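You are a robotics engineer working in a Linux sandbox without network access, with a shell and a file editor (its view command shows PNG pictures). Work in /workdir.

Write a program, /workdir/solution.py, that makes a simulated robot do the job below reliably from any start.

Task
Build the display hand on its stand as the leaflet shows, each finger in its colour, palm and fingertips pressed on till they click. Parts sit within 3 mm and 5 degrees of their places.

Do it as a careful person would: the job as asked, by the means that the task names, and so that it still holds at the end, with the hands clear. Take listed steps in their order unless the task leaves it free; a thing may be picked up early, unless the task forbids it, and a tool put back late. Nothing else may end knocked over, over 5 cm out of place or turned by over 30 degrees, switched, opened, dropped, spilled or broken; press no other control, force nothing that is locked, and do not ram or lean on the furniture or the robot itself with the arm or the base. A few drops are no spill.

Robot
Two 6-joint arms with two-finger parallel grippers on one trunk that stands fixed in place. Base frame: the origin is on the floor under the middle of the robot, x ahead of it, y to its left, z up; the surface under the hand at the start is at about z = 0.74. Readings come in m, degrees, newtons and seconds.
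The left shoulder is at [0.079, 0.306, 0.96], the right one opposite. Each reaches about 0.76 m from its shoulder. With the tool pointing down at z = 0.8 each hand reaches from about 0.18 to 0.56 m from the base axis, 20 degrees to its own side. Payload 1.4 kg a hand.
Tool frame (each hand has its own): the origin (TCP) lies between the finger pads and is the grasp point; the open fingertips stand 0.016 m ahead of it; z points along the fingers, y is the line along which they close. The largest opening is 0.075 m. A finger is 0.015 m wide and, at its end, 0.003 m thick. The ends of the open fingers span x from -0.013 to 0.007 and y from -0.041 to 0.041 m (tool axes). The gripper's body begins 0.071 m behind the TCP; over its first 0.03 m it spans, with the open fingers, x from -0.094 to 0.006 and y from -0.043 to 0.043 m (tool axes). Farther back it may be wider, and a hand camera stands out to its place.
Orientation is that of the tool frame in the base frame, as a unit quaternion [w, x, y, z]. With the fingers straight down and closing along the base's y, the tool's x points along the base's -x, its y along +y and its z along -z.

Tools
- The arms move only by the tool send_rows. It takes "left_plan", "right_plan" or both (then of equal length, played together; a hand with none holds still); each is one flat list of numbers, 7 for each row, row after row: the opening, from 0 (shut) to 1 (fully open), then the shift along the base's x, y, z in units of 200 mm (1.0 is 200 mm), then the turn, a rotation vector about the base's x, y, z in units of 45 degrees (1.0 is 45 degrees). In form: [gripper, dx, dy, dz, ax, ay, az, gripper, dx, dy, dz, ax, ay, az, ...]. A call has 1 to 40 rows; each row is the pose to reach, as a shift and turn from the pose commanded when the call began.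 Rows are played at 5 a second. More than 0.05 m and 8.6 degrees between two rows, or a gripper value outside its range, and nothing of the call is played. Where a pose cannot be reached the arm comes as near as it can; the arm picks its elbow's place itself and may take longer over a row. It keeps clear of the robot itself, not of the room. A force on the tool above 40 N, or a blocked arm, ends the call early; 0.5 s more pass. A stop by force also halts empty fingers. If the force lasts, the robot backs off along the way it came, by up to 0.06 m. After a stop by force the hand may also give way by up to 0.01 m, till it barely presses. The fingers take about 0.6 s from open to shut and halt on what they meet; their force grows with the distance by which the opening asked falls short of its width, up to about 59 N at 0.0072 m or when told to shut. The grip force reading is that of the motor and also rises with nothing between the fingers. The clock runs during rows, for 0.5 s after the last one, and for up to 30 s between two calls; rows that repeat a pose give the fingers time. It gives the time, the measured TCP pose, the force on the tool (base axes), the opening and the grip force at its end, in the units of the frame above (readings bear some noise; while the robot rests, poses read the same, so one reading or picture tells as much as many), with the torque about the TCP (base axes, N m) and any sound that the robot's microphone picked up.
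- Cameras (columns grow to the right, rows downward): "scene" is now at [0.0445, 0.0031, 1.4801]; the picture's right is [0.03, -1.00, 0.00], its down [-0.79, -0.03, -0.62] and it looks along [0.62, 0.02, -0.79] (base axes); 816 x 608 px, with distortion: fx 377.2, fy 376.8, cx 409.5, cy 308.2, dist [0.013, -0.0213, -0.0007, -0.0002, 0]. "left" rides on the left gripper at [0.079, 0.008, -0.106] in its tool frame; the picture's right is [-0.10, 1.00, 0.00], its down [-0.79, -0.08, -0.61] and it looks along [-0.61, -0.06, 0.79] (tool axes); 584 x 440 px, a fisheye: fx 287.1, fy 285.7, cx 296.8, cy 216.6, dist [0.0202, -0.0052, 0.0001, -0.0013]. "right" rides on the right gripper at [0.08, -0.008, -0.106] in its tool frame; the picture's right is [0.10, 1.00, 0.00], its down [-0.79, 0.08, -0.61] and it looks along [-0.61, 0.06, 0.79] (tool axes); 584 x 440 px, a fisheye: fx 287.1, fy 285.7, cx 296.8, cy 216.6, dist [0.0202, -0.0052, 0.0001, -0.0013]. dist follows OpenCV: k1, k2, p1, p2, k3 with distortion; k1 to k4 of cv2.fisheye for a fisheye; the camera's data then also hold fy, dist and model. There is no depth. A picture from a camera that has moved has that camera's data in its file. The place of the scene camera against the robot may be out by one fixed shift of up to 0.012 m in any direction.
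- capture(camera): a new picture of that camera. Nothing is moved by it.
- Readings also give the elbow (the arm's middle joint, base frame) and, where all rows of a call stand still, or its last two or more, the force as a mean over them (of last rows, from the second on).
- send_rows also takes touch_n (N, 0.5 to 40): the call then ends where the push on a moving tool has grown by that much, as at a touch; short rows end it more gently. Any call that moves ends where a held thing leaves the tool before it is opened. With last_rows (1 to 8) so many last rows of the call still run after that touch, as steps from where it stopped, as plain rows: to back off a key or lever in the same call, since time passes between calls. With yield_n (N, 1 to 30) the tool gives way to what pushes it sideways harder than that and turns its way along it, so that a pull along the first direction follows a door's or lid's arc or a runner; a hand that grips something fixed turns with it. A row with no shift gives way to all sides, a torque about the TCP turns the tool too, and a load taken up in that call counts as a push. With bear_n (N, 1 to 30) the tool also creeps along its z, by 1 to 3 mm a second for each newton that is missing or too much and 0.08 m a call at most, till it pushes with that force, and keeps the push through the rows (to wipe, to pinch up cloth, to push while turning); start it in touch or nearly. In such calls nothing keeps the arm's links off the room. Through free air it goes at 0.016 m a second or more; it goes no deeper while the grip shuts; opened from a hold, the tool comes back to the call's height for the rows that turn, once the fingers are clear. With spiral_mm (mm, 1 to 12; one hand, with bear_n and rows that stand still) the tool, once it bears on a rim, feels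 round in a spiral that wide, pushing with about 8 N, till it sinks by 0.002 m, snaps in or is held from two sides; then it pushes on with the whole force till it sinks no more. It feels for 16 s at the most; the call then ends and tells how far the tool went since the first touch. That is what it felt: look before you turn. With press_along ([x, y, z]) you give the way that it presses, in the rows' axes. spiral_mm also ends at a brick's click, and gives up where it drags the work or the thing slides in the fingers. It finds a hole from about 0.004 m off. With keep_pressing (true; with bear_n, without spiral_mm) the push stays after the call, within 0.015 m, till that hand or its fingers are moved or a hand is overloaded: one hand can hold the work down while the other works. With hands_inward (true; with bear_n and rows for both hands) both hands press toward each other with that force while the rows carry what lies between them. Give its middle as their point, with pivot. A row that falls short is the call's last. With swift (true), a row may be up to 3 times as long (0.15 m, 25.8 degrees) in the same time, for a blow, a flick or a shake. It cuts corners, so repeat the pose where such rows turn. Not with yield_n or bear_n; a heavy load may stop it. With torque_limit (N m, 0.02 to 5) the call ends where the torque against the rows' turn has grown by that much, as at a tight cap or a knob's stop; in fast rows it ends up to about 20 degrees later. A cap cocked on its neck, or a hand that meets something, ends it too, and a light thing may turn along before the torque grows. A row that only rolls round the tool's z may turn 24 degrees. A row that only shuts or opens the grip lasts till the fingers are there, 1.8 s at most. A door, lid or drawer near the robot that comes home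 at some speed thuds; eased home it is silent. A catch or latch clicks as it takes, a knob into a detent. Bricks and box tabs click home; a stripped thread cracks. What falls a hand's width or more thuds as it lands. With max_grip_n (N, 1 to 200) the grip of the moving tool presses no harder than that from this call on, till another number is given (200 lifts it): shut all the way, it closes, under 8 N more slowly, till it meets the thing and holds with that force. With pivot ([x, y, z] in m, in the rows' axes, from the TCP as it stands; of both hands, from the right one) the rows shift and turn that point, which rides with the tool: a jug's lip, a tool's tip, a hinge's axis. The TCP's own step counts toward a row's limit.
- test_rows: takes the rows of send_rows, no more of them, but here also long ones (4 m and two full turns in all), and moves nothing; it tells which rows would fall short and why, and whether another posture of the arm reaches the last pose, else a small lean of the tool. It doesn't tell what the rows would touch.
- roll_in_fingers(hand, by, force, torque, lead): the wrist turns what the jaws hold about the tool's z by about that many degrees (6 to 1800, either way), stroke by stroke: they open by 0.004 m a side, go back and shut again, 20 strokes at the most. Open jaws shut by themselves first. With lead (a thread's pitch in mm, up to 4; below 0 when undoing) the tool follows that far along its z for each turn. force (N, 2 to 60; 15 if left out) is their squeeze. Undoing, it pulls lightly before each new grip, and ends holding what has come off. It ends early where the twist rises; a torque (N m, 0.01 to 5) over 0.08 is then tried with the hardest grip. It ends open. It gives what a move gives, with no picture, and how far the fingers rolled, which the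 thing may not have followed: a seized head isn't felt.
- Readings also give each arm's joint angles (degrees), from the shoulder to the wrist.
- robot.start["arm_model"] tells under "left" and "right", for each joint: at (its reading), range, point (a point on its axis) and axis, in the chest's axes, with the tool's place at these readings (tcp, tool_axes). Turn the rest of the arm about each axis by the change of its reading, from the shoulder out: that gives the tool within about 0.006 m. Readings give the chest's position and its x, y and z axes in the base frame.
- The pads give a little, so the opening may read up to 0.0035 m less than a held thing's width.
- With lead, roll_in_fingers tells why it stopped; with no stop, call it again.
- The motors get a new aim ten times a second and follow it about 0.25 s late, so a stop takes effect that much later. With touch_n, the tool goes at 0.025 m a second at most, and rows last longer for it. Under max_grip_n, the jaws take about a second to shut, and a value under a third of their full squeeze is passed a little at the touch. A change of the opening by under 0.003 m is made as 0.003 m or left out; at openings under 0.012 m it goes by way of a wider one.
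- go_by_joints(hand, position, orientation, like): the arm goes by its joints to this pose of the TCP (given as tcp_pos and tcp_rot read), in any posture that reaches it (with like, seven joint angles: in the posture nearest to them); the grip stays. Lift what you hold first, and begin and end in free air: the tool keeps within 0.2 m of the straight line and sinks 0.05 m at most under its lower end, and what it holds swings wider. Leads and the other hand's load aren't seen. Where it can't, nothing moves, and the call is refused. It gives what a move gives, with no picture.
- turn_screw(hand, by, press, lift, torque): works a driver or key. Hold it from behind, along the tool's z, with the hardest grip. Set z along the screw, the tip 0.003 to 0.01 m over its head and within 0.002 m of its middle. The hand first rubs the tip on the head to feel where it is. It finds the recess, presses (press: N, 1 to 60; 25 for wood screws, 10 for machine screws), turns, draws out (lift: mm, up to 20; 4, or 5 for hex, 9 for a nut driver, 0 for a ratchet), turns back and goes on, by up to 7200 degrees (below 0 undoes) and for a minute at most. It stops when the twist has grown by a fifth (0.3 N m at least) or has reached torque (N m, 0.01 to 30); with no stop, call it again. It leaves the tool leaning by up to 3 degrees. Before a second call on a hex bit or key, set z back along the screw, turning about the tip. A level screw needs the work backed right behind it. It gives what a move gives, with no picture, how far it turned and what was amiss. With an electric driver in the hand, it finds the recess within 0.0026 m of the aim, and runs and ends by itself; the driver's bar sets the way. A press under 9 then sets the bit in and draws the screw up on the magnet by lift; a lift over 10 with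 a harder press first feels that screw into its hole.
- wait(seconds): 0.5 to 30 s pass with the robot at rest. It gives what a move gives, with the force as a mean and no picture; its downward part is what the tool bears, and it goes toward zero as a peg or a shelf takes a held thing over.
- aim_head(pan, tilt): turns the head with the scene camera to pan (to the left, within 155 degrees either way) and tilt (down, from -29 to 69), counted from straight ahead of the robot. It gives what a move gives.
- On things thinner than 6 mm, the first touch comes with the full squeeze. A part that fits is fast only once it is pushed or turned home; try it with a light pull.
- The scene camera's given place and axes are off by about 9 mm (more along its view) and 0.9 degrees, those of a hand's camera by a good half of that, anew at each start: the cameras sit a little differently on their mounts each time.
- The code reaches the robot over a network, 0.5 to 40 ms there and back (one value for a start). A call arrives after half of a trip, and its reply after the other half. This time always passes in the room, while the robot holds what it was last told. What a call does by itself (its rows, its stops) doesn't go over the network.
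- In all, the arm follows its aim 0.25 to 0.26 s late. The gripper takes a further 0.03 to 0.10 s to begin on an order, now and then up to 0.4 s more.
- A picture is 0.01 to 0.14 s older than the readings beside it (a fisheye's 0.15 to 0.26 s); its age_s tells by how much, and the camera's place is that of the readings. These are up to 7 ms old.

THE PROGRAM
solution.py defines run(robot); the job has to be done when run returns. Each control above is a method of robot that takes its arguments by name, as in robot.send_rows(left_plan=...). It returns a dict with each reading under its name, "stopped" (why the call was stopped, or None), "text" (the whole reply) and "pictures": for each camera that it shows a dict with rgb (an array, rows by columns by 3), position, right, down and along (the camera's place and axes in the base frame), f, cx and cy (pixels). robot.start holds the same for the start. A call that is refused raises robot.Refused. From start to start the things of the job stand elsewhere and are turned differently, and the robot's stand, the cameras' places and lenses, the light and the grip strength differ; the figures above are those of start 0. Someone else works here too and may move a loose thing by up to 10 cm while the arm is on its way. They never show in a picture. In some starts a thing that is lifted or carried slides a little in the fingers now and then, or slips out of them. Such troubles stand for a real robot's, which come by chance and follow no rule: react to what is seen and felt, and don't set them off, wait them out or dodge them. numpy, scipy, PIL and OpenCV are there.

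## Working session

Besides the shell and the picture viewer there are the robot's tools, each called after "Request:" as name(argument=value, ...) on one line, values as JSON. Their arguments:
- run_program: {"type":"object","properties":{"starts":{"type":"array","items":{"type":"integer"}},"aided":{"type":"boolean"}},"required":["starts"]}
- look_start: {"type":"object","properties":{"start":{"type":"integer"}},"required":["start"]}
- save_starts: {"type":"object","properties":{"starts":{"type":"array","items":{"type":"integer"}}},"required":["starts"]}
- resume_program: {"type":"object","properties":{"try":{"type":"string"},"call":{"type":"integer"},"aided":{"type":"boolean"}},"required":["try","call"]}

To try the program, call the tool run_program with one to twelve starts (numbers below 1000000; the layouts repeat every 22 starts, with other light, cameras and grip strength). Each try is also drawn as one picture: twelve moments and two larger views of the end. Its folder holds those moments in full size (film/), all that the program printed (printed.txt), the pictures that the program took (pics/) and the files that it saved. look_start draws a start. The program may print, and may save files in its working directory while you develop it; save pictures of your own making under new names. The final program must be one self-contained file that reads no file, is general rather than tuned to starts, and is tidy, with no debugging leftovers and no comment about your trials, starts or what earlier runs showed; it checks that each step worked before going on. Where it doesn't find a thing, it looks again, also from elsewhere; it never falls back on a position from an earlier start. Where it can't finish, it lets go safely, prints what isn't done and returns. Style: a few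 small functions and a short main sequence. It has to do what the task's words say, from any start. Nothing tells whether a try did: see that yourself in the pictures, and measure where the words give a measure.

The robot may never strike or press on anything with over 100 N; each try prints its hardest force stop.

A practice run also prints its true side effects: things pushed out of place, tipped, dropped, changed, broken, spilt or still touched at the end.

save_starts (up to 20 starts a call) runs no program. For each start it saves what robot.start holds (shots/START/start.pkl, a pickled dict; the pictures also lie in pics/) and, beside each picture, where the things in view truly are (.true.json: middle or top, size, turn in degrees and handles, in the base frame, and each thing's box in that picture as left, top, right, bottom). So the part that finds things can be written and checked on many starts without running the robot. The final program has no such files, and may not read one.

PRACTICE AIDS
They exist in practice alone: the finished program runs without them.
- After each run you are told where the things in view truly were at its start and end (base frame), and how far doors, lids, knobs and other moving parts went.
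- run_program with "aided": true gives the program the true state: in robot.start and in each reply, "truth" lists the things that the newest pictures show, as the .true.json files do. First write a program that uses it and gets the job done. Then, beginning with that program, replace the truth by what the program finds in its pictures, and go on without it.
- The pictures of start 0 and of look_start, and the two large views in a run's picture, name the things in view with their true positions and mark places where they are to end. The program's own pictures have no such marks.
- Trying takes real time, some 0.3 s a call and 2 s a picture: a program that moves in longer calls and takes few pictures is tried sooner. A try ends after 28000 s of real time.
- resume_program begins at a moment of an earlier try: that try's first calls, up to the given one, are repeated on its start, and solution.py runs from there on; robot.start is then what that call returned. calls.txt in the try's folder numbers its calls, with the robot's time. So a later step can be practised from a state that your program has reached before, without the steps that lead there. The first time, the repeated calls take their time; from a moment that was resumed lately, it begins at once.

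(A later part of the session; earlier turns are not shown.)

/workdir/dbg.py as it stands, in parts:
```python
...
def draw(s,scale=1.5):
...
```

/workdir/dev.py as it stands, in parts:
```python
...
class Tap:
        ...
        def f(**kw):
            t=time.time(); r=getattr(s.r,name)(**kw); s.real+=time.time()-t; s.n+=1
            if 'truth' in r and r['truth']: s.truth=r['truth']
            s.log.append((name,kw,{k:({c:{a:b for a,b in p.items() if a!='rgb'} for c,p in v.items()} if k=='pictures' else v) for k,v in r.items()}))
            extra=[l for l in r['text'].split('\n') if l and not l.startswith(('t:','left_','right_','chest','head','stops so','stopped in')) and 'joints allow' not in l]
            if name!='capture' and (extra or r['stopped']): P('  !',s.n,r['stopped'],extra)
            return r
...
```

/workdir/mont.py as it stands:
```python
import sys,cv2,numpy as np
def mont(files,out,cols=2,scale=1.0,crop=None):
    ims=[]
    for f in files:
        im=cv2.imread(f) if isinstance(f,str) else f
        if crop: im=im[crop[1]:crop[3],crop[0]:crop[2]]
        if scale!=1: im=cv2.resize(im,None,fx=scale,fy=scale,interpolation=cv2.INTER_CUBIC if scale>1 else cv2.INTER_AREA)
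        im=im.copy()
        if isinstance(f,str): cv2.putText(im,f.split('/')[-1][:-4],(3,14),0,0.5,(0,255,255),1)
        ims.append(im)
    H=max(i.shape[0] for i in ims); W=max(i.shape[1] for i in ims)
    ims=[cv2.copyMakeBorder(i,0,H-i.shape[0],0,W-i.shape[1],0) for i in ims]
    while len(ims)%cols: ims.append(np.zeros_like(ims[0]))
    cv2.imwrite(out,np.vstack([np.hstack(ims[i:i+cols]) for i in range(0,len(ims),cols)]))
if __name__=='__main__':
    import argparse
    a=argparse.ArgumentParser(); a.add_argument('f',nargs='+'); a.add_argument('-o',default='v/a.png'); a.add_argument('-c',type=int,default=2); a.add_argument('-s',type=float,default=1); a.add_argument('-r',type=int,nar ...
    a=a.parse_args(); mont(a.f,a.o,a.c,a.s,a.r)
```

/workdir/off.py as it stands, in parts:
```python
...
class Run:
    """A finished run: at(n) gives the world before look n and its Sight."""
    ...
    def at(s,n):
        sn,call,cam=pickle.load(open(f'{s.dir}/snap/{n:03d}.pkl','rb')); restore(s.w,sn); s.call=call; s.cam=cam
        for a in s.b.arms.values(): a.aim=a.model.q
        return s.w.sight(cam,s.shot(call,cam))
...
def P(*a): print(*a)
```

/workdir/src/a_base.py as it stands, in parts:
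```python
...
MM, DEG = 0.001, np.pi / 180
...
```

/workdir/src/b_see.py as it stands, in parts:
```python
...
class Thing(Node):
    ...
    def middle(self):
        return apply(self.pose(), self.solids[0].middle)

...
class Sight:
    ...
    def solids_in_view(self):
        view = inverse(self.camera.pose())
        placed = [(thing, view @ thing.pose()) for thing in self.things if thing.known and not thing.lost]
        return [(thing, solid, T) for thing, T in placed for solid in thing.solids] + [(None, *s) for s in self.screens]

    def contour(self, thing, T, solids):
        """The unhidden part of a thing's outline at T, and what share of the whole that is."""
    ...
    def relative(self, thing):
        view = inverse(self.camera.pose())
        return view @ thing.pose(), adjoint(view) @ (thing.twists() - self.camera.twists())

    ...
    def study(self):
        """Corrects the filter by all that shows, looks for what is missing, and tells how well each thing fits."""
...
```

```bash
cd /workdir && sed -n 296,380p src/b_see.py; cat src/c_move.py
```

```text
    def resting_poses(self):
        """The ways it can lie on the table with its middle over the origin."""
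        yaws = np.arange(0, 360, 15 if self.round else 6) * DEG
        turns = [np.eye(3)] if self.round else [turn(z=yaw) for yaw in yaws]
        if self.round and self.may_lie:
            turns += [turn(z=yaw) @ turn(y=np.pi / 2) for yaw in yaws]
        middle, corners = self.solids[0].middle, self.solids[0].corners
        return [frame(np.r_[-(R @ middle)[:2], TABLE - (corners @ R[2]).min()], R) for R in turns]

    def stop_poses(self):
        """The ways to set it down between two grips: upright, or lying if it lies now."""
        poses = self.resting_poses()
        return poses[:1] + poses[1::3] * self.lies() if self.round else poses[::5]

    def unsettle(self, mm):
        """Allows for its having slid by some mm: on the table, on its pin or between the fingers."""
        if self.parent is None:
            spins = min(mm * 0.04 / self.solids[0].reach, 10) * (not self.round or self.lies())
            self.loosen([mm, mm, 0, 0, 0, spins])
        elif isinstance(self.parent, Thing):
            self.loosen(np.multiply(mm, [0.1, 0.1, 1, 0.1, 0.1, 0 if self.round else 0.5]))
        else:
            self.loosen(np.multiply(mm, [1, 0.1, 1, 0.2, 2, 0.2] if self.round else [1, 0.1, 1, 0.7, 2, 0.7]))

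    def lay(self, T, spread=10):
        """Takes it to rest on the table at about T."""
        self.put(None, T, [0, 0, 0.1, 0, 0, 0], apply(T, self.solids[0].middle))
        self.unsettle(spread)
        self.known, self.lost, self.may_have_toppled = True, False, self.round and self.may_lie

    def drop(self):
        """Takes it to have fallen to somewhere on the table."""
        self.lay(frame(self.middle() * (1, 1, 0)) @ self.resting_poses()[0])
        self.lost = True


class Sight:
    """Finds the things in one picture and corrects the filter by their outlines."""

    def __init__(self, world, picture, camera, screens):
        self.world, self.belief, self.things = world, world.belief, list(world.things.values())
        self.picture, self.camera, self.screens = picture, camera, screens
        self.fits, self.expected = {}, set()

    def colour(self, thing):
        """Seen from below, a held fingertip lies in the gripper's shade."""
        shaded = thing.colour == "blue" and thing.parent is self.camera.parent and thing.middle()[2] > self.camera.pose()[2, 3]
        return "dark" if shaded else thing.colour

    def solids_in_view(self):
        view = inverse(self.camera.pose())
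        placed = [(thing, view @ thing.pose()) for thing in self.things if thing.known and not thing.lost]
        return [(thing, solid, T) for thing, T in placed for solid in thing.solids] + [(None, *s) for s in self.screens]

    def contour(self, thing, T, solids):
        """The unhidden part of a thing's outline at T, and what share of the whole that is."""
        pieces = [(s, self.picture.outline(apply(T, s.corners))) for s in thing.solids if not s.shiny]
        X, uv, normals = (np.vstack(column) for column in zip(*(piece for _, piece in pieces)))
        owner = np.concatenate([np.full(len(piece[0]), thing.solids.index(s)) for s, piece in pieces])
        seen, outer = self.picture.shows(uv), np.ones(len(uv), bool)
        if seen.any():
            rays, depth = self.picture.rays(uv + 2 * normals), np.linalg.norm(X, axis=1)
            for index, solid in enumerate(thing.solids if not thing.round else []):
                outer &= (owner == index) | np.isinf(solid.entered_at(inverse(T)[:3, 3], rays @ T[:3, :3]))
            nearest, alike = np.full(len(uv), np.inf), np.zeros(len(uv), bool)
            for other, solid, S in solids:
                middle = apply(S, solid.middle)
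                if other is not thing and (middle @ middle - (rays @ middle).max() ** 2) < solid.reach ** 2:
                    entry = solid.entered_at(inverse(S)[:3, 3], rays @ S[:3, :3])
                    colour = "white" if solid.shiny else other.colour if other else "dark"
                    alike[entry < nearest], nearest = colour == self.colour(thing), np.minimum(nearest, entry)
            seen &= ~alike & (nearest > depth + 1 * MM)
        seen &= outer
        return X[seen], uv[seen], normals[seen], seen.sum() / max(outer.sum(), 1)

    def relative(self, thing):
        view = inverse(self.camera.pose())
        return view @ thing.pose(), adjoint(view) @ (thing.twists() - self.camera.twists())

    def sight_roughly(self, ignored):
        """Looks for each thing, the largest first, as far around its place as the filter leaves open."""
        eye, found, solids = self.camera.pose()[:3, 3], [], self.solids_in_view()
        known = [thing for thing in self.things if thing.known and not thing.lost and thing not in ignored]
        for thing in sorted(known, key=lambda t: np.linalg.norm(t.middle() - eye) / t.solids[0].reach):
            T, J = self.relative(thing)


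# ---------------------------------------------------------------- clearance

def stacked_planes(solids):
    most = max(len(solid.planes) for solid in solids)
    return np.array([np.resize(solid.planes, (most, 4)) for solid in solids], np.float32)


TOOL_PLANES = stacked_planes(FINGER_SOLIDS[1] + GRIPPER_SOLIDS)
BODY_CORNERS = np.vstack([solid.corners for solid in GRIPPER_SOLIDS])
FINGER_CORNERS = np.vstack([solid.corners for solid in FINGER_SOLIDS[1] + FINGER_SOLIDS[-1]])
TOOL_OUTLINE = MM * np.array([(-44, 0, -166), (79, 0, -106)] + [(x, side * y, z) for side in (1, -1)
                                                                for x, y, z in ((-90, 40, -85), (0, 40, -85), (0, 20, 5))])
BEAM_MIDDLE, BEAM_HALF = np.array([0, 0, 0.843]), np.array([0.187, 0.47, 0.04])


def clearance(T, width, cloud, margin=0.0):
    """How near a tool at T comes to a cloud of points, up to 30 mm; all but the fingers count margin nearer."""
    local = (cloud - T[:3, 3]) @ T[:3, :3]
    local[:, 1] = abs(local[:, 1])
    local = local[(local[:, 1] < 0.09) & (abs(local[:, 0]) < 0.13) & (local[:, 2] < 0.046)].astype(np.float32)
    if not len(local):
        return 0.03
    planes, fingers = TOOL_PLANES.copy(), len(FINGER_PIECES)
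    planes[:fingers, :, 3] -= planes[:fingers, :, 1] * width / 2
    planes[fingers:, :, 3] -= margin
    return min((planes[..., :3] @ local.T + planes[..., 3:]).max(1).min(), 0.03)


def height_over_table(T, margin=0.0):
    return min((FINGER_CORNERS @ T[2, :3]).min(), (BODY_CORNERS @ T[2, :3]).min() - margin) + T[2, 3] - TABLE


def link_clearance(points, axes, cloud):
    """How near the forearm, the wrist and the motor that stands out from it come to the table or a cloud of points."""
    middles = np.vstack([np.linspace(points[2], points[3], 5)[2:], points[4], points[4] - 0.068 * axes[4]])
    lowest = middles[:, 2].min()
    high = cloud[cloud[:, 2] > lowest - 0.08]
    return np.linalg.norm(high[:, None] - middles, axis=2).min(initial=min(0.08, lowest - TABLE)) - 0.05


def body_clearance(hand, q):
    """How near an arm comes to the room that the robot keeps round its beam, its post and the upper arm."""
    T, joints, _ = forward(hand, q)
    points = np.vstack([np.linspace(joints[2], joints[3], 3), apply(T, TOOL_OUTLINE)])
    outside = abs(points - BEAM_MIDDLE) - BEAM_HALF
    beam = np.linalg.norm(outside.clip(0), axis=1) + outside.max(1).clip(None, 0)
    upper_arm = np.linalg.norm(points[3:, None] - np.linspace(joints[1], joints[2], 9), axis=2)
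    return min(beam[:3].min() - 0.04, beam[3:].min(), np.linalg.norm(points[:, :2], axis=1).min() - 0.1, upper_arm.min() - 0.07)


def raised(T, height):
    return frame(height * UP) @ T


# ---------------------------------------------------------------- moving

GRIP_POINT = np.array([0, 0, 12 * MM])
LAG = np.radians([0.17, 0.39, 0.35, 0.26, 0.27, 0.27])
COMPLIANCE = ArmModel.FLEX + 1 / np.array([80, 80, 80, 11, 11, 11])


def pushing(hand, q, force, point=GRIP_POINT):
    """The joint aims with which an arm held at q exerts a force at a point of its tool."""
    T, points, axes = forward(hand, q)
    return q + COMPLIANCE * (np.cross(axes, apply(T, point) - points) @ force)


class Stuck(Exception):
    """The job can't go on."""


class Slipped(Exception):
    """A held thing has left the fingers."""


class Arm:
    """Moves one arm through joint angles, allowing for its joints' friction and give."""

    def __init__(self, robot, world, hand):
        self.robot, self.world, self.hand, self.model = robot, world, hand, world.arms[hand]
        self.aim, self.opening, self.load, self.span, self.clicked = self.model.q, OPEN, None, 0, False
        self.parking = np.radians([75 * SIDE[hand], -5, 100, 65, 0, 0])

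    def read(self, name):
        return self.world.reading[f"{self.hand}_{name}"]

    def pose(self):
        return self.model.pose()

    def reach(self, T, spare=3 * DEG):
        """The posture for a true tool pose, flex aside; None if it lies too near the arm's limits."""
        q = self.model.readings_for(T, exact=False)
        return q if q is not None and (q > LOWEST + spare).all() and (q < HIGHEST - spare).all() and q[2] > 25 * DEG else None

    def bearing(self, q):
        """How far the joints' aims have to lie beyond q to bear the load."""
        return pushing(self.hand, q, self.load.weight * UP) - q if self.load else np.zeros(6)

    def send(self, path, rest=1, step=0.03):
        """Plays a path of joint aims as rows; true if nothing stood in the way."""
        aims = [self.aim]
        for q in path:
            aims += list(np.linspace(aims[-1], q, self.steps(aims[-1], q, step) + 1)[1:])
        aims += aims[-1:] * rest
        for first in range(0, len(aims) - 1, 24):
            start, *poses = (forward(self.hand, q)[0] for q in aims[first:first + 25])
            rows = [(self.opening / OPEN, *(T - start)[:3, 3] / 0.2, *rotvec(T @ inverse(start)) / (45 * DEG)) for T in poses]
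            reply = self.robot.send_rows(**{self.hand + "_plan": np.ravel(rows).tolist()})
            self.world.take(reply)
            self.clicked |= "snap" in reply["text"] or "click" in reply["text"]
            halted = reply["stopped"] or "short" in reply["text"] or "out of reach" in reply["text"]
            self.aim = self.model.q if halted else aims[first + len(rows)]
            if self.load and self.read("width") < self.span / 2:
                self.load = None
                raise Slipped
            if halted or "leant" in reply["text"]:
                return False
        return True

    def follow(self, path, step):
        """Goes through free air along joint readings and ends at rest on the last."""
        lead, aims = self.aim - self.model.q, []
        for before, q in zip([self.model.q] + path, path):
            lead = np.where(abs(q - before) > 0.05 * DEG, self.bearing(q) + LAG * np.sign(q - before), lead)
            aims.append(q + lead)
        if not self.send(aims, 1, step):
            return False
        self.model.came_from(before)
        return True

    def steps(self, a, b, step):
        poses = [forward(self.hand, q)[0] for q in np.linspace(a, b, 5)]
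        shares = [max(np.linalg.norm((B - A)[:3, 3]) / step, np.linalg.norm(rotvec(B @ inverse(A))) / (7 * DEG))
                  for A, B in zip(poses, poses[1:])]
        return max(1, int(np.ceil(4 * max(shares))))

    def line(self, T, step=0.015):
        """Goes straight to a true tool pose, slowing toward the end."""
        start = self.pose()
        shift, spin = (T - start)[:3, 3], rotvec(T @ inverse(start))
        shares = np.sin(np.linspace(0, np.pi / 2, int(np.linalg.norm(shift) / step) + 2)[1:])
        path = [self.model.readings_for(frame(start[:3, 3] + s * shift, turn(*s * spin) @ start[:3, :3])) for s in shares]
        path = [np.clip(q, LOWEST, HIGHEST) for q in itertools.takewhile(lambda q: q is not None, path)]
        return bool(path) and self.follow(path, 1.5 * step) and len(path) == len(shares)

    def levers(self, point):
        """How a point in the room moves with each joint."""
        _, points, axes = forward(self.hand, self.model.q + self.model.slack(self.model.torque, self.model.sides))
        return np.cross(axes @ self.model.footing()[:3, :3].T, point - apply(self.model.footing(), points))

    def shift(self, change):
        """Turns some joints a little while friction holds the others."""
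        q, sign = self.model.q + self.bearing(self.model.q), np.sign(change)
        gap = self.aim - q
        return self.send([q + np.where(sign, change + sign * np.maximum(LAG, sign * gap), 0.6 * gap)])

    def nudge(self, point, target, within, dipping=False):
        """Brings a point of the tool to a target by the fewest and finest joints; gives its distance before and after each try.

        With dipping it only has to be where the shoulder alone would lower it onto the target.
        """
        distances, coarseness = [], np.full(6, 0.13 * DEG)
        while True:
            here = apply(self.pose(), point)
            levers = self.levers(here)
            flatten = np.eye(3) - np.outer(levers[1], UP) / levers[1, 2] * dipping
            miss, offers = flatten @ (target - here), []
            distances.append(np.linalg.norm(miss))
            if distances[-1] < within or len(distances) > 5:
                return distances
            for joints in (list(c) for n in (1, 2, 3) for c in itertools.combinations(range(6), n)):
                A, change = np.vstack([flatten @ levers[joints].T, 0.2 * levers[joints, 2], 0.015 * np.eye(len(joints))]), np.zeros(6)
                change[joints], residual = np.linalg.lstsq(A, np.pad(miss, (0, len(A) - 3)), rcond=None)[:2]
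                offers.append((residual.sum() + np.square(A * coarseness[joints]).sum(), change))
            q, change = self.model.q, min(offers, key=lambda offer: offer[0])[1]
            if not self.shift(change):
                return distances + [np.inf]
            coarseness = np.maximum(coarseness, abs(self.model.q - q - change) * (change != 0))

    def dip(self, point, depth):
        """Lowers a point of the tool by the shoulder alone, which hardly lets it stray."""
        return self.shift(-depth / self.levers(apply(self.pose(), point))[1, 2] * (np.arange(6) == 1))

    def wiggle(self, point):
        """Leans lightly on a point of the load and urges it to all sides in turn, so that a chamfer can draw it in."""
        forces = [(1.2 * np.cos(a), 1.2 * np.sin(a), -2.5) for a in np.arange(0, 720, 60) * DEG]
        self.send([pushing(self.hand, self.model.q, force, point) for force in [-2.5 * UP] * 2 + forces + [-2.5 * UP, -2 * UP]])

    def push(self, T, force):
        """Gives one short push straight down from a true tool pose; true if a click was heard."""
        self.clicked, q = False, self.model.readings_for(T)
        self.send([pushing(self.hand, q, -f * UP) for f in (0.9 * force, force, 0.97 * force, 1.5)], 0, 0.025)
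        return self.clicked

    def regrip(self):
        """Lets go for a moment, which takes the strain off a part that is wedged on its pin."""
        self.send([self.model.q])
        self.grip(self.span + 5 * MM)
        self.grip(0)

    def grip(self, opening):
        self.opening = float(np.clip(opening, 0, OPEN))
        self.send([self.aim])

    def pick(self, thing, point, width):
        """Shuts the fingers on a point of a thing, which is the load from then on if the width is right."""
        self.grip(0)
        self.span = self.read("width")
        thing.lost = not 0.6 * width < self.span < width + 4 * MM
        if not thing.lost:
            held = inverse(self.pose()) @ thing.pose()
            held[1, 3] -= apply(held, point)[1]
            thing.put(self.model, held, [1, 0.3, 1, 1, 2, 1], apply(held, point))
            self.load = thing

    def release(self, play):
        self.load = None
        self.grip(self.span + play)

    def rise(self, height):
        self.line(raised(self.pose(), height))

    def room(self, q, cloud):
        """The clearance of the arm and its load at some joint readings."""
        T, points, axes = forward(self.hand, q + self.model.slack(gravity_torque(self.hand, q), 0))
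        T, points = self.model.footing() @ T, apply(self.model.footing(), points)
        room = min(clearance(T, max(self.opening, self.read("width")), cloud), height_over_table(T),
                   link_clearance(points, axes, cloud), body_clearance(self.hand, q))
        if self.load:
            held = T @ self.load.local()
            near = apply(inverse(held), cloud)
            near = near[np.linalg.norm(near, axis=1) < self.load.height + 0.1]
            room = min([room, apply(held, self.load.skin)[:, 2].min() - TABLE]
                       + [solid.distances(near).max(1).min(initial=1) for solid in self.load.solids[:2]])
        return room

    def travel(self, goal):
        """Goes to a posture, as reach gives it, by the shortest of some ways that lead clear over everything."""
        start, cloud = self.model.q, self.world.cloud(self.load)
        goal = goal + self.model.slack(0, 0) - self.model.slack(gravity_torque(self.hand, goal), 0)
        lifts = np.radians([(0, -a, b, -c, 0, 0) for a, b, c in
                            ((0, 0, 0), (10, 0, 0), (20, 0, 0), (20, 20, 0), (20, 0, 20), (35, 10, 0), (35, 35, 0), (50, 30, 10))])
        wanted = min(0.02, self.room(start, cloud) - 1 * MM, self.room(goal, cloud) - 1 * MM)
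        best = -np.inf, None
        for out, back in sorted(itertools.product(lifts, lifts), key=lambda pair: abs(np.array(pair)).sum()):
            path = [start] + [np.clip(q, LOWEST + 2 * DEG, HIGHEST - 2 * DEG) for q in (start + out, goal + back)] + [goal]
            room = np.inf
            for q in (q for a, b in zip(path, path[1:]) for q in np.linspace(a, b, int(abs(b - a).max() / (2 * DEG)) + 1)[1:]):
                room = min(room, self.room(q, cloud))
                if room <= best[0]:
                    break
            best = max(best, (room, path), key=lambda way: way[0])
            if room >= wanted:
                break
        path = [q for a, q in zip(best[1], best[1][1:]) if abs(q - a).max() > 1e-6]
        if path and self.follow(path, 0.03 if self.load else 0.045):
            q = self.model.q + self.bearing(self.model.q)
            self.aim = np.clip(self.aim, q - 4 * LAG, q + 4 * LAG)

    def park(self):
        if abs(self.model.q - self.parking).max() > 3 * DEG:
            self.travel(self.parking)
```

```bash
cd /workdir && cat off.py; cat mk.sh; cat s.sh; cat t38.py; ls; ls runs 2>/dev/null | tail -20
```

```text
import glob
for f in sorted(glob.glob('/workdir/src/*.py')): exec(compile(open(f).read(),f,'exec'))
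exec(open('/workdir/dbg.py').read())
from mont import mont
class Fake:
    Refused=Exception
    def __init__(s,st): s.start=pickle.load(open(f'/workdir/shots/{st}/start.pkl','rb'))
import json,os
class Run:
    """A finished run: at(n) gives the world before look n and its Sight."""
    def __init__(s,name):
        s.dir=glob.glob(f'/workdir/runs/{name}*')[0]; s.log=pickle.load(open(s.dir+'/log.pkl','rb')); s.start=s.log[0][2]; s.b=Builder(s); s.w=s.b.world
    def shot(s,call,cam):
        if not call: return s.start['pictures'][cam]
        d=dict(s.log[call][2]['pictures'][cam]); k=sum(e[0]=='capture' for e in s.log[:call]); d['rgb']=cv2.imread(sorted(glob.glob(f'{s.dir}/pics/*.png'),key=lambda f:int(os.path.basename(f).split('_')[0]))[3+k])[...,::-1]; return d
    def at(s,n):
        sn,call,cam=pickle.load(open(f'{s.dir}/snap/{n:03d}.pkl','rb')); restore(s.w,sn); s.call=call; s.cam=cam
        for a in s.b.arms.values(): a.aim=a.model.q
        return s.w.sight(cam,s.shot(call,cam))
    def looks(s): return range(1,len(os.listdir(s.dir+'/snap'))+1)
def P(*a): print(*a)
#!/bin/bash
# mk.sh [experiment.py]: builds the development solution.py
cd /workdir; cat src/*.py dbg.py shapefit.py $1 dev.py > solution.py; python3 -m py_compile solution.py
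#!/bin/bash
# s.sh run...: the notable lines
for r in "$@"; do for d in /workdir/runs/$r*; do echo "== $(basename $d) seated $(grep -c SEATED $d/out.txt) $(grep '^real' $d/out.txt)"; grep -v 'heard: snap' $d/out.txt | grep -E 'MISS|UNSEEN|SLIP|NOT TAKEN|FREE|DRAG|OVERVIEW|NOW|stop\[|!|Error|Stuck|END \[.+\]' | sed 's/  */ /g; s/\[ /[/g; s/ \]/]/g' | cut -c1-${W:-150} | head -${N:-30}; grep Stopped $d/printed.txt; done; done
from off import *
r=Run(sys.argv[1]); w=r.w; name=sys.argv[2]
for n in map(int,sys.argv[3:]):
    s=r.at(n); t=w.things[name]; arm=w.arms.get(r.cam); L0=t.local(); s.study(); tr=r.log[r.call][2].get('truth') or []
    tp=[x for x in tr if x['name']=='palm']; E=w.things['palm'].pose()
    out=f'{n} fit {s.fits.get(t,0):.2f} lost {t.lost} exp {t in s.expected} judged {t.judged_from:.3f} axis {t.pose()[:3,2]}'
    if t.parent is arm: out+=f' held mid {apply(t.local(),t.solids[0].middle)/MM} ax {t.local()[:3,2]}'
    c=[x for x in tr if x['name']=='fingertip']
    if tp and c:
        tp=tp[0]; Tt=frame(tp['centre'],turn(z=tp['yaw']*DEG))@frame(-apply(inverse(E),centre(w.things['palm'])))
        est=apply(inverse(E),centre(t)); x=min(c,key=lambda x:np.linalg.norm(apply(inverse(Tt),x['centre'])-est)); out+=f" est {est/MM} true {apply(inverse(Tt),x['centre'])/MM} yaw {x['yaw']} tilt {x['tilt']}"
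    print(out)
__pycache__
att.txt
ba.py
body.pkl
dbg.py
dev.py
e1.py
e2.py
e3.py
e30.py
e4.py
e40.py
e41.py
e42.py
e43.py
ed.py
exp_head.py
flip_023_start11.pkl
flip_023_start12.pkl
gaps.pkl
kin.py
mk.sh
models.py
mont.py
o.sh
off.py
pics
plan23.txt
plan24a.txt
plan24b.txt
res.py
runs
s.sh
shapefit.py
shots
solution.py
src
src_v1
src_v2
src_v3
src_v4
start0
t1.py
t10.py
t11.py
t12.py
t13.py
t14.py
t15.py
t16.py
t17.py
t18.py
t19.py
t2.py
t20.py
t21.py
t22.py
t23.py
t24.py
t25.py
t26.py
t27.py
t28.py
t29.py
t3.py
t30.py
t31.py
t32.py
t33.py
t34.py
t35.py
t36.py
t37.py
t38.py
t39.py
t4.py
t40.py
t41.py
t42.py
t43.py
t44.py
t45.py
t46.py
t47.py
t48.py
t49.py
t5.py
t50.py
t51.py
t52.py
t53.py
t6.py
t7.py
t8.py
tips.sh
v
vis.py
where.json
023_start9
024_start12
025_start3
026_start3
027_start10
028_start7
029_start0
029_start1
029_start15
029_start16
029_start17
029_start18
029_start19
029_start20
029_start5
029_start7
030_start20
031_start7
032_start16
033_start5
```

```bash
cd /workdir && cat dbg.py dev.py; cat src/d_plan.py
```

```text
import pickle,time,sys
np.set_printoptions(precision=2,suppress=True,linewidth=200)
def draw(s,scale=1.5):
    im=cv2.resize(np.clip(s.picture.rgb[...,::-1]*255,0,255).astype(np.uint8),None,fx=scale,fy=scale,interpolation=cv2.INTER_CUBIC)
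    so=s.solids_in_view()
    for t in s.things:
        if not t.known: continue
        X,uv,n,sh=s.contour(t,s.relative(t)[0],so)
        c=(0,0,255) if t.lost else (0,255,255) if t in s.fits else (255,0,255)
        for u in uv: cv2.circle(im,tuple(map(int,np.round((u+.5)*scale-.5))),0,c,-1)
        if len(uv): cv2.putText(im,'%.2f'%s.fits.get(t,0),(int(uv[:,0].max()*scale)+2,int(uv[:,1].mean()*scale)),0,.35,c,1)
    return im
HCOL={.034:'long orange segment',.031:'long red segment',.018:'short red segment',.036:'long yellow segment',.022:'short yellow segment',.032:'long green segment',.019:'short green segment',.025:'long purple segment',.015:'short purple segment'}
def true_map(truth,w):
    out={}
    for t in truth:
        n=t['name']; c=np.array(t['centre'])
        if 'segment' in n: n=HCOL.get(t['size'][2])
        if n=='hand stand': n='stand'
        if n=='fingertip':
            c2=[x for x in w.things.values() if x.colour=='blue' and x.known]
            n=min(c2,key=lambda x:np.linalg.norm(x.middle()-c)).name if c2 else None
        if n in w.things: out[n]=t
    return out
def centre(t):
    P=np.vstack([s.corners for s in t.solids]); return apply(t.pose(),(P.min(0)+P.max(0))/2)
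def compare(truth,w):
    m={n:t for n,t in true_map(truth,w).items() if w.things[n].known}
    A=np.array([centre(w.things[n]) for n in m]); B=np.array([t['centre'] for t in m.values()])
    ok=np.linalg.norm(A-B-np.median(A-B,0),axis=1)<.025
    a,b=A[ok,:2]-A[ok,:2].mean(0),B[ok,:2]-B[ok,:2].mean(0); th=np.arctan2((a[:,0]*b[:,1]-a[:,1]*b[:,0]).sum(),(a*b).sum())
    G=frame(np.r_[B[ok,:2].mean(0),0],turn(z=th))@frame(np.r_[-A[ok,:2].mean(0),0]); e=(apply(G,A)-B)/MM; out={}
    for (n,t),x in zip(m.items(),e):
        T=G@w.things[n].pose(); y=None
        if n in('stand','palm'): y=wrap(heading(T[:3,0])-t['yaw']*DEG,np.pi if n=='stand' else 2*np.pi)/DEG
        if 'tip' in n: y=wrap(heading(T[:3,2])-t['yaw']*DEG)/DEG if abs(T[2,2])<.5 else 999
        out[n]=(x,y)
    return out,G
def zoom(s,t,scale=4,T=None,pad=14):
    X,uv,n,sh=s.contour(t,s.relative(t)[0] if T is None else T,s.solids_in_view()); o=s.picture.edges(t.colour,uv,n,2)
    a=np.maximum(uv.min(0)-pad,0).astype(int); b=(uv.max(0)+pad).astype(int)
    im=cv2.resize(np.clip(s.picture.rgb[a[1]:b[1],a[0]:b[0],::-1]**.7*255,0,255).astype(np.uint8),None,fx=scale,fy=scale,interpolation=cv2.INTER_CUBIC)
    P=lambda u:tuple(map(int,np.round((u-a+.5)*scale-.5)))
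    for u,m,e in zip(uv,n,o):
        if np.isnan(e): cv2.circle(im,P(u),1,(0,0,255),-1)
        else: cv2.line(im,P(u),P(u+m*e*5),(0,255,0)); cv2.circle(im,P(u),0,(255,255,255),-1)
    return im
def snap(w):
    pn=lambda p:None if p is None else p.name if isinstance(p,Thing) else p.hand
    node=lambda n:{k:(pn(v) if k=='parent' else v) for k,v in vars(n).items() if k not in('belief','solids','skin','failures')}
    return dict(x=w.belief.x.copy(),P=w.belief.P.copy(),things={k:node(t) for k,t in w.things.items()},cams={k:node(t) for k,t in w.cameras.items()},arms={h:{k:v for k,v in vars(a).items() if k!='belief'} for h,a in w.arms.items()},
        rest={k:(v if k!='reading' else {a:b for a,b in v.items() if a!='pictures'}) for k,v in vars(w).items() if k not in('robot','belief','things','cameras','arms')})
def restore(w,s):
    for k,v in s["things"].items():
        v.pop("weight",0)
        if "judged_from" in v: v["may_have_toppled"]=v.pop("judged_from")>0
    w.belief.x,w.belief.P=s['x'].copy(),s['P'].copy(); vars(w).update(s['rest'])
    for h in w.arms: vars(w.arms[h]).update(s['arms'][h])
    for D,S in((w.things,s['things']),(w.cameras,s['cams'])):
        for k,n in D.items(): vars(n).update(S[k]); n.parent=w.things.get(n.parent) or w.arms.get(n.parent)

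# ---- development harness
import pickle,time,sys,traceback,os
def P(*a):
    with open('out.txt','a') as f: print(*a,file=f)
class Tap:
    def __init__(s,robot): s.r=robot; s.start=robot.start; s.Refused=robot.Refused; s.log=[('start',None,robot.start)]; s.n=0; s.truth=robot.start.get('truth'); s.real=0
    def __getattr__(s,name):
        def f(**kw):
            t=time.time(); r=getattr(s.r,name)(**kw); s.real+=time.time()-t; s.n+=1
            if 'truth' in r and r['truth']: s.truth=r['truth']
            s.log.append((name,kw,{k:({c:{a:b for a,b in p.items() if a!='rgb'} for c,p in v.items()} if k=='pictures' else v) for k,v in r.items()}))
            extra=[l for l in r['text'].split('\n') if l and not l.startswith(('t:','left_','right_','chest','head','stops so','stopped in')) and 'joints allow' not in l]
            if name!='capture' and (extra or r['stopped']): P('  !',s.n,r['stopped'],extra)
            return r
        return f
LOOKS=[0]; VERB=[1]; TAP=[None]; SAVE=[True]
W=[None]; _sight=World.sight
def sight(s,*a,**k): W[0]=s; return _sight(s,*a,**k)
World.sight=sight
_study=Sight.study
def study(s,*a,**k):
    arm=s.camera.parent; pre=arm.pose() if arm else None; held=[t for t in s.things if isinstance(t.parent,ArmModel) and arm in(None,t.parent)]; h0=[t.local() for t in held]
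    os.makedirs('snap',exist_ok=True); pickle.dump((snap(W[0]),TAP[0].n,arm.hand if arm else 'scene'),open(f'snap/{LOOKS[0]+1:03d}.pkl','wb'))
    f=_study(s,*a,**k); LOOKS[0]+=1; s.LAST=f; globals()['LAST']=s
    if SAVE[0]: os.makedirs('see',exist_ok=True); cv2.imwrite(f'see/{LOOKS[0]:03d}.jpg',draw(s),[1,85])
    if OBSERVE: collect(s,.3)
    if VERB[0]:
        d=inverse(pre)@arm.pose() if arm else np.eye(4); lost=[t.name for t in s.things if t.lost or not t.known]
        P(f'  look {LOOKS[0]} call {TAP[0].n}',arm.hand[0] if arm else 's',len(f),'min %.2f'%min(f.values(),default=0),'d %.1f %.2f'%(np.linalg.norm(d[:3,3])/MM,np.linalg.norm(rotvec(d))/DEG),
          *[f"held {f.get(t,0):.2f} d{(t.local()-T)[:3,3]/MM} {rotvec(t.local()@inverse(T))/DEG}" for t,T in zip(held,h0)],*(['lost',lost] if lost else []))
    return f
Sight.study=study; OBSERVE=False
_shift=Arm.shift
def shift(s,c):
    q=s.model.q; r=_shift(s,c)
    if VERB[0]>1: P('    shift',c/DEG,'got',(s.model.q-q)/DEG)
    return r
Arm.shift=shift
def true_of(w,t):
    tr=TAP[0].truth
    if not tr: return None
    c=centre(t); kind={'stand':'hand stand'}.get(t.name,t.name.split()[-1] if 'tip' not in t.name else 'fingertip')
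    o=[x for x in tr if kind in x['name']]
    if not o: return None
    return min(o,key=lambda x:np.linalg.norm(np.array(x['centre'])-c))
def tell(w,*ts):
    for t in ts:
        x=true_of(w,t)
        if x: P('   true',t.name,np.array(x['centre'])*1000,'yaw',x['yaw'],'tilt',x['tilt'],'z',np.array(x['foot_top_z'])*1000,'| est-true',(centre(t)-x['centre'])*1000,'tilt %.1f'%(np.arccos(np.clip(t.pose()[2,2],-1,1))/DEG))
def wrapm(cls,name,before=None,after=None):
    f=getattr(cls,name)
    def g(s,*a,**k):
        if before: before(s,*a,**k)
        try: r=f(s,*a,**k)
        except Slipped: P(f'  SLIP in {name} call',TAP[0].n); raise
        if after: after(s,r,*a,**k)
        return r
    setattr(cls,name,g)
def gs(g): return f"{g.hand[0]}{g.hold.lean}"+(f'/{g.hold.skew}' if g.hold.skew else '')
def after_carry(s,r,m,seat=None):
    t=m.thing
    if seat and t.parent is seat.support: P('  SEATED',t.name,(t.local()[:3,3]/MM-(seat.x,0,seat.z)),'call',TAP[0].n)
    else: P('  NOW',t.name,t.middle(),t.pose()[:3,2],'lost' if t.lost else '')
    tell(s.world,t)
wrapm(Builder,'carry',lambda s,m,seat=None:P('MOVE',m.thing.name,gs(m.grip),'seat %d'%seat.x if seat else 'stop'+str(m.put.place.T[:2,3])+('up' if m.put.place.T[2,2]>.5 else 'lying'),'cost %.1f %.1f h %.0f'%(m.take.cost,m.put.cost,m.put.height/MM),'from',m.thing.middle()[:2],'call',TAP[0].n),after_carry)
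wrapm(Builder,'drag',lambda s,t,a,*r:P('DRAG',t.name,a.hand,t.middle(),'call',TAP[0].n),lambda s,r,t,*a:P('  NOW',t.middle(),t.lost))
wrapm(Builder,'free',lambda s,t:P('FREE',t.name,t.middle(),'call',TAP[0].n))
wrapm(Builder,'unseen',None,lambda s,r,p:P('  UNSEEN' if r else '  seen',[t.name for t in r],'z',np.array([t.local()[2,3] for t in p])/MM,'fit',np.array([LAST.fits.get(t,0) for t in p])))
wrapm(Builder,'overview',lambda s:P(' OVERVIEW',[t.name for t in s.things.values() if t.lost or not t.known]))
wrapm(Builder,'take',None,lambda s,r,a,m:P('  took' if r else '  NOT TAKEN','width',a.span))
wrapm(Threading,'attempt',None,lambda s,r,a,l:P('  in' if r else '  MISS',a,s.offset()/MM,s.arm.read('wrist_force')))
wrapm(Threading,'align',lambda s,a:globals().update(THR=s))
wrapm(Arm,'dip',None,lambda s,r,*a:P('   dip',THR.offset()/MM-(0,0,THR.seat.entry)))
wrapm(Arm,'wiggle',None,lambda s,r,*a:P('   wiggle',THR.offset()/MM-(0,0,THR.seat.entry)))
PU=[]
wrapm(Arm,'push',None,lambda s,r,T,f:PU.append('%d:%.1f'%(f,THR.offset()[2]/MM)))
wrapm(Arm,'regrip',None,lambda s,r:PU.append('R'))
wrapm(Threading,'press_home',lambda s:PU.clear(),lambda s,r:P('   click',r,'pushes',','.join(PU)))
_run=globals().get('EXPERIMENT') or run
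def run(robot):
    tap=TAP[0]=Tap(robot); t0=time.time()
    try: _run(tap); P('END',W[0] and [t.name for t in W[0].loose()])
    except Exception: P(traceback.format_exc()); print(traceback.format_exc()[-600:])
    P('real %.0f in calls %.0f calls %d looks %d'%(time.time()-t0,tap.real,tap.n,LOOKS[0])); pickle.dump(tap.log,open('log.pkl','wb'))
    if OBSERVE: pickle.dump({k:[(vars(o[0]),o[1].name,*o[2:]) for o in v] for k,v in OBS.items()},open('obs.pkl','wb'))


# ---------------------------------------------------------------- planning

HOVER, DRAG, DRAG_HOVER = 45 * MM, 70 * MM, 25 * MM
SPINS = {spin: frame(R=turn(z=spin * DEG)) for spin in range(0, 360, 15)}
REGRIP_COST = 2.5


class Hold(NamedTuple):
    """A way to hold a thing: across an upright line at x (mm), the fingers leaning from it and, if it lies, askew."""
    x: float
    lean: int
    skew: int = 0

    def on(self, thing):
        """The tool's axes, the point between the pads and the width there, all in the thing's frame."""
        axes = turn(x=self.skew * DEG) @ tool_axes(0, self.lean * DEG)
        if not thing.round:
            top = next(foot + sum(lengths) + PIN_STUB for x, foot, lengths in DIGITS.values() if x == self.x)
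            return axes, np.array([self.x, 0, top - 10]) * MM, 2 * PIN_RADIUS * MM
        height = 10 * MM if thing.colour in ("blue", "teal") else max(10 * MM, thing.height - 8 * MM)
        corners = thing.solids[0].corners
        across = corners @ axes[:, 1]
        if not self.skew:
            return axes, height * UP, np.ptp(across)
        contacts = np.array([corners[side * across > (side * across).max() - 0.3 * MM].mean(0) for side in (1, -1)])
        return axes, contacts.mean(0) + axes[:, 2] * np.ptp(contacts @ axes[:, 2]) / 2, np.ptp(across)


class Grip(NamedTuple):
    """A hold by one hand; a thing that isn't round is also held at a certain spin about the gripped line."""
    hand: str
    hold: Hold
    spin: int

    def likeness(self, other):
        alike = self.hand == other.hand and self.hold.skew == other.hold.skew
        return alike * max(1.5 - abs(self.hold.lean - other.hold.lean) / 30, 0)


class Place(NamedTuple):
    """A pose of a thing, reached straight down from rise above it; it may be let go up to spare too high.

    The fingers open by play there, may have to push down by push newtons, and lean by lean degrees at most.
    """
    T: np.ndarray
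    rise: float = HOVER
    spare: float = 0
    play: float = 14 * MM
    push: float = 0
    lean: int = 180


class Way(NamedTuple):
    """How a grip works out at a place: the tool's pose there, the joints above it and the height at which to let go."""
    cost: float
    place: Place
    tool: np.ndarray
    hover: np.ndarray
    height: float


class Move(NamedTuple):
    """The first leg of a thing's route, with the cost of the whole route."""
    cost: float
    thing: Thing
    grip: Grip
    take: Way
    put: Way


def holds(thing, askew=False):
    if not thing.round:
        return [Hold(x, lean) for x, _, _ in DIGITS.values() if abs(x) < 20 for lean in range(-90, 91, 10)]
    square = [Hold(0, lean) for lean in range(-90, 141 if thing.lies() else 91, 10)]
    skews = [skew for skew in range(0, 360, 30 if askew else 90) if skew % 180 and thing.lies()]
    return square + [Hold(0, lean, skew) for skew in skews for lean in range(90, 141, 10 if askew else 25)]


def posture_cost(q, tool):
    """Grows near the joints' ends and with a slanting tool."""
    margin = np.minimum(q - LOWEST, HIGHEST - q) / DEG
    cramped = np.square(np.clip(1 - margin / (15, 15, 40, 15, 20, 20), 0, 1)).sum()
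    return cramped + 0.25 * (np.arccos(-tool[2, 2].clip(-1, 1)) ** 2 + 0.5 * q[4] ** 2 + 0.25 * q[5] ** 2)


def shaft(tool, width, place, cloud, skin):
    """The least height over a place that the tool gets down to in the clear, and its clearance on the way.

    Open, it has to pass the thing's own skin as well as the cloud; shut, nothing else may lie between the fingers.
    """
    lowest, room = None, 1
    for height in np.linspace(place.rise, 0, int(place.rise / (8 * MM)) + 2):
        T = raised(tool, height)
        here = min(clearance(T, width + place.play, np.vstack([cloud, skin]), 3 * MM), clearance(T, width, cloud),
                   height_over_table(T, 2 * MM))
        if here < (3 if lowest is not None and lowest <= place.spare else 1) * MM and here < place.play / 2 - 0.6 * MM:
            break
        lowest, room = height, min(room, here)
    return lowest, room


def tool_poses(thing, hold, place, tipped):
    """By spin, the tool's poses with level jaws. If tipped, a thing that is held far aslant stands on its rim."""
    axes, point, _ = hold.on(thing)
    tilt = np.sign(hold.lean) * np.clip(abs(hold.lean) - (45 if hold.lean > 0 else 30), 0, 20) * DEG * tipped
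    line = frame((hold.x * MM, 0, 0))
    held = inverse(line) @ frame(thing.radius * abs(np.sin(tilt)) * UP, turn(y=tilt)) @ frame(point, axes) @ frame(-GRIP_POINT)
    tools = {spin: place.T @ line @ S @ held for spin, S in SPINS.items() if not (hold.skew and spin)}
    return {spin: T for spin, T in tools.items() if abs(T[2, 1]) < 0.1 and height_over_table(raised(T, place.spare)) > 0}, abs(tilt)


def ways(arms, thing, choices, place, cloud, tipped=False):
    """The best way for each grip that serves at a place."""
    cloud = cloud[np.linalg.norm((cloud - place.T[:3, 3])[:, :2], axis=1) < 0.25]
    skin, found = apply(place.T, thing.skin), {}
    for hold in (hold for hold in choices if abs(hold.lean) <= place.lean):
        tools, tilt = tool_poses(thing, hold, place, tipped)
        for arm in arms:
            reached = [(spin, tool, arm.reach(tool), arm.reach(raised(tool, place.rise))) for spin, tool in tools.items()]
            reached = [(max(posture_cost(q, tool) for q in (low, high)), spin, tool, low, high)
                       for spin, tool, low, high in reached if low is not None and high is not None]
            for cost, spin, tool, low, high in sorted(reached, key=lambda r: r[0]):
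                grip = Grip(arm.hand, hold, None if thing.round else spin)
                if grip in found and found[grip].cost <= cost:
                    break
                body = min(body_clearance(arm.hand, q) for q in (high, low, pushing(arm.hand, low, -place.push * UP)))
                if body < 5 * MM:
                    continue
                height, room = shaft(tool, hold.on(thing)[2], place, cloud, skin)
                if height is not None and height <= place.spare and link_clearance(*forward(arm.hand, low)[1:], np.vstack([cloud, skin])) > 0:
                    cost += np.clip(1 - room / (0.4 * place.play + 1 * MM), 0, 1) + (max(0.035 - body, 0) / 0.018) ** 2
                    cost += 8 * height + tilt + 0.3 * bool(hold.skew)
                    if grip not in found or cost < found[grip].cost:
                        found[grip] = Way(cost, place, tool, high, height)
    return found


def cheapest(offers):
    """Keeps the cheapest way for each grip."""
    return dict(sorted(offers, key=lambda offer: -offer[1].cost))


def plan(arms, thing, goals, stops, cloud, askew=False):
    """The first move of the cheapest route of a thing to one of its goals, by way of stops if need be; or None."""
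    def best():
        moves = [Move(take[g].cost + put[g].cost + sum(map(g.likeness, thing.failures)), thing, g, take[g], put[g])
                 for g in take if g in put]
        return min(moves, key=lambda move: move.cost, default=None)

    take = ways(arms, thing, holds(thing, askew), Place(thing.pose()), cloud)
    choices = list(dict.fromkeys(holds(thing) + [grip.hold for grip in take]))
    put = cheapest(offer for goal in goals for offer in ways(arms, thing, choices, goal, cloud).items()) if take else {}
    if put and stops and not (best() and best().cost < REGRIP_COST):
        leave = [ways(arms, thing, choices, stop, cloud) for stop in stops]
        arrive = [ways(arms, thing, choices, stop, cloud, True) if thing.round and stop.T[2, 2] > 0.5 else w for stop, w in zip(stops, leave)]
        for _ in range(3):
            onward = [min((w[g].cost + put[g].cost for g in w if g in put), default=None) for w in leave]
            put = cheapest(list(put.items()) + [(grip, way._replace(cost=way.cost + REGRIP_COST + rest))
                                                for w, rest in zip(arrive, onward) if rest is not None for grip, way in w.items()])
    return best()


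def grips_at(arms, thing, T, cloud):
    return ways(arms, thing, holds(thing, askew=True), Place(T), cloud)


def drags(arms, thing, cloud):
    """The ways to draw a thing along with shut fingertips: first to where it can be gripped, then toward the table's middle."""
    top = np.r_[thing.middle()[:2], apply(thing.pose(), thing.skin)[:, 2].max() - 7 * MM]
    inward = heading((0.4, 0.5 * top[1]) - top[:2])
    pulls = [turn(z=inward + aside * DEG)[:, 0] for aside in (0, 20, -20, 40, -40, 65, -65, 90, -90)]
    useful = [pull for pull in pulls if grips_at(arms, thing, frame(0.7 * DRAG * pull) @ thing.pose(), cloud)]
    for some, beyond, hooking in itertools.product((useful, pulls[:5]), (1.2, 0.6, 0, -0.3, -0.6), (True, False)):
        for pull, lean, roll, arm in itertools.product(some, range(34, 65, 5), (0, 90, -90), arms):
            axes = tool_axes(heading(-pull if hooking else top - shoulder(arm.hand)), lean * DEG) @ turn(z=roll * DEG)
            tool = frame(top - beyond * thing.radius * pull, axes) @ frame(-16 * MM * UP)
            stages = [raised(tool, DRAG_HOVER)] + [frame(share * DRAG * pull) @ tool for share in np.linspace(0, 1, 5)]
            postures = (arm.reach(T, 0) for T in stages)
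            if height_over_table(tool, 2 * MM) > 0 and all(q is not None and body_clearance(arm.hand, q) > 8 * MM for q in postures):
                yield arm, stages


def first_drag(arms, thing, cloud):
    clear = (drag for drag in drags(arms, thing, cloud) if all(clearance(T, 2 * thing.radius, cloud, 3 * MM) > 3 * MM for T in drag[1]))
    return next(clear, None)
```

```bash
cd /workdir && grep -n -m40 -E 'look (9|10|11|12|13) |cuff' runs/029_start16/out.txt | cut -c1-260 | head -40
```

```text
9:  look 9 call 20 r 5 min 0.95 d 0.3 0.06
10:MOVE cuff l0 seat 0 cost 0.1 0.2 h 0 from [0.38 0.27] call 20
11:  look 10 call 23 l 8 min 0.88 d 1.4 0.21
13:  NOW cuff [0.37 0.31 0.75] [0. 0. 1.] 
14:   true cuff [365. 328. 752.] yaw 63.0 tilt 0 z [740. 764.] | est-true [  1.33 -18.31   0.  ] tilt 0.0
15:MOVE cuff l0 seat 0 cost 0.1 0.2 h 0 from [0.37 0.31] call 23
16:  look 11 call 25 l 7 min 0.68 d 1.1 0.15
17:  look 12 call 27 l 7 min 0.71 d 1.1 0.11
19:  look 13 call 34 l 8 min 0.70 d 0.5 0.08
21:  NOW cuff [0.36 0.33 0.75] [0. 0. 1.] 
22:   true cuff [365. 329. 752.] yaw 65.0 tilt 0 z [740. 764.] | est-true [-4.65 -0.56  0.01] tilt 0.0
23:MOVE cuff l40 seat 0 cost 0.8 0.2 h 7 from [0.36 0.33] call 34
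33:  SEATED cuff [0. 0. 0.] call 57
34:   true cuff [517. 137. 766.] yaw 88.0 tilt 0 z [754. 778.] | est-true [-5.64 -1.86  0.05] tilt 0.0
```

```bash
cd /workdir && cat > t54.py <<'E'
from off import *
r=Run('029_start16'); w=r.w; t=w.things['cuff']
ims=[]
for n in (9,10,11,12,13):
    s=r.at(n); a=t.middle(); f=s.study()
    tr=[x for x in r.log[r.call][2].get('truth') or [] if x['name']=='cuff']
    print(n,a,'->',t.middle(),'fit',f.get(t),'exp',t in s.expected,'lost',t.lost,tr and tr[0]['centre'], 'share',s.contour(t,s.relative(t)[0],s.solids_in_view())[3], np.sqrt(np.diag(w.belief.P[t.block,t.block]))[:3]/MM)
    cv2.imwrite(f'v/l{n}.png',draw(s,1.3))
mont([f'v/l{n}.png' for n in (10,11,12,13)],2,1,'v/a.png') if 0 else None
E
OMP_NUM_THREADS=1 python3 t54.py; python3 mont.py v/l10.png v/l11.png v/l12.png v/l13.png -c 2 -s 1 -o v/a.png
```

```text
9 [0.38 0.27 0.75] -> [0.38 0.27 0.75] fit None exp False lost False [0.388, 0.266, 0.752] share 0.16 [4.1  3.76 0.1 ]
10 [0.38 0.27 0.75] -> [0.37 0.31 0.75] fit 0.9328111935589384 exp True lost False [0.365, 0.328, 0.752] share 1.0 [4.07 3.67 0.1 ]
11 [0.37 0.31 0.75] -> [0.37 0.31 0.75] fit None exp True lost False [0.365, 0.328, 0.752] share 1.0 [4.07 3.67 0.1 ]
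12 [0.37 0.31 0.75] -> [0.37 0.31 0.75] fit None exp True lost False [0.365, 0.328, 0.752] share 1.0 [4.06 3.67 0.1 ]
13 [0.37 0.31 0.75] -> [0.36 0.33 0.75] fit 0.94276998967499 exp True lost False [0.365, 0.329, 0.752] share 1.0 [3.99 3.6  0.1 ]
```

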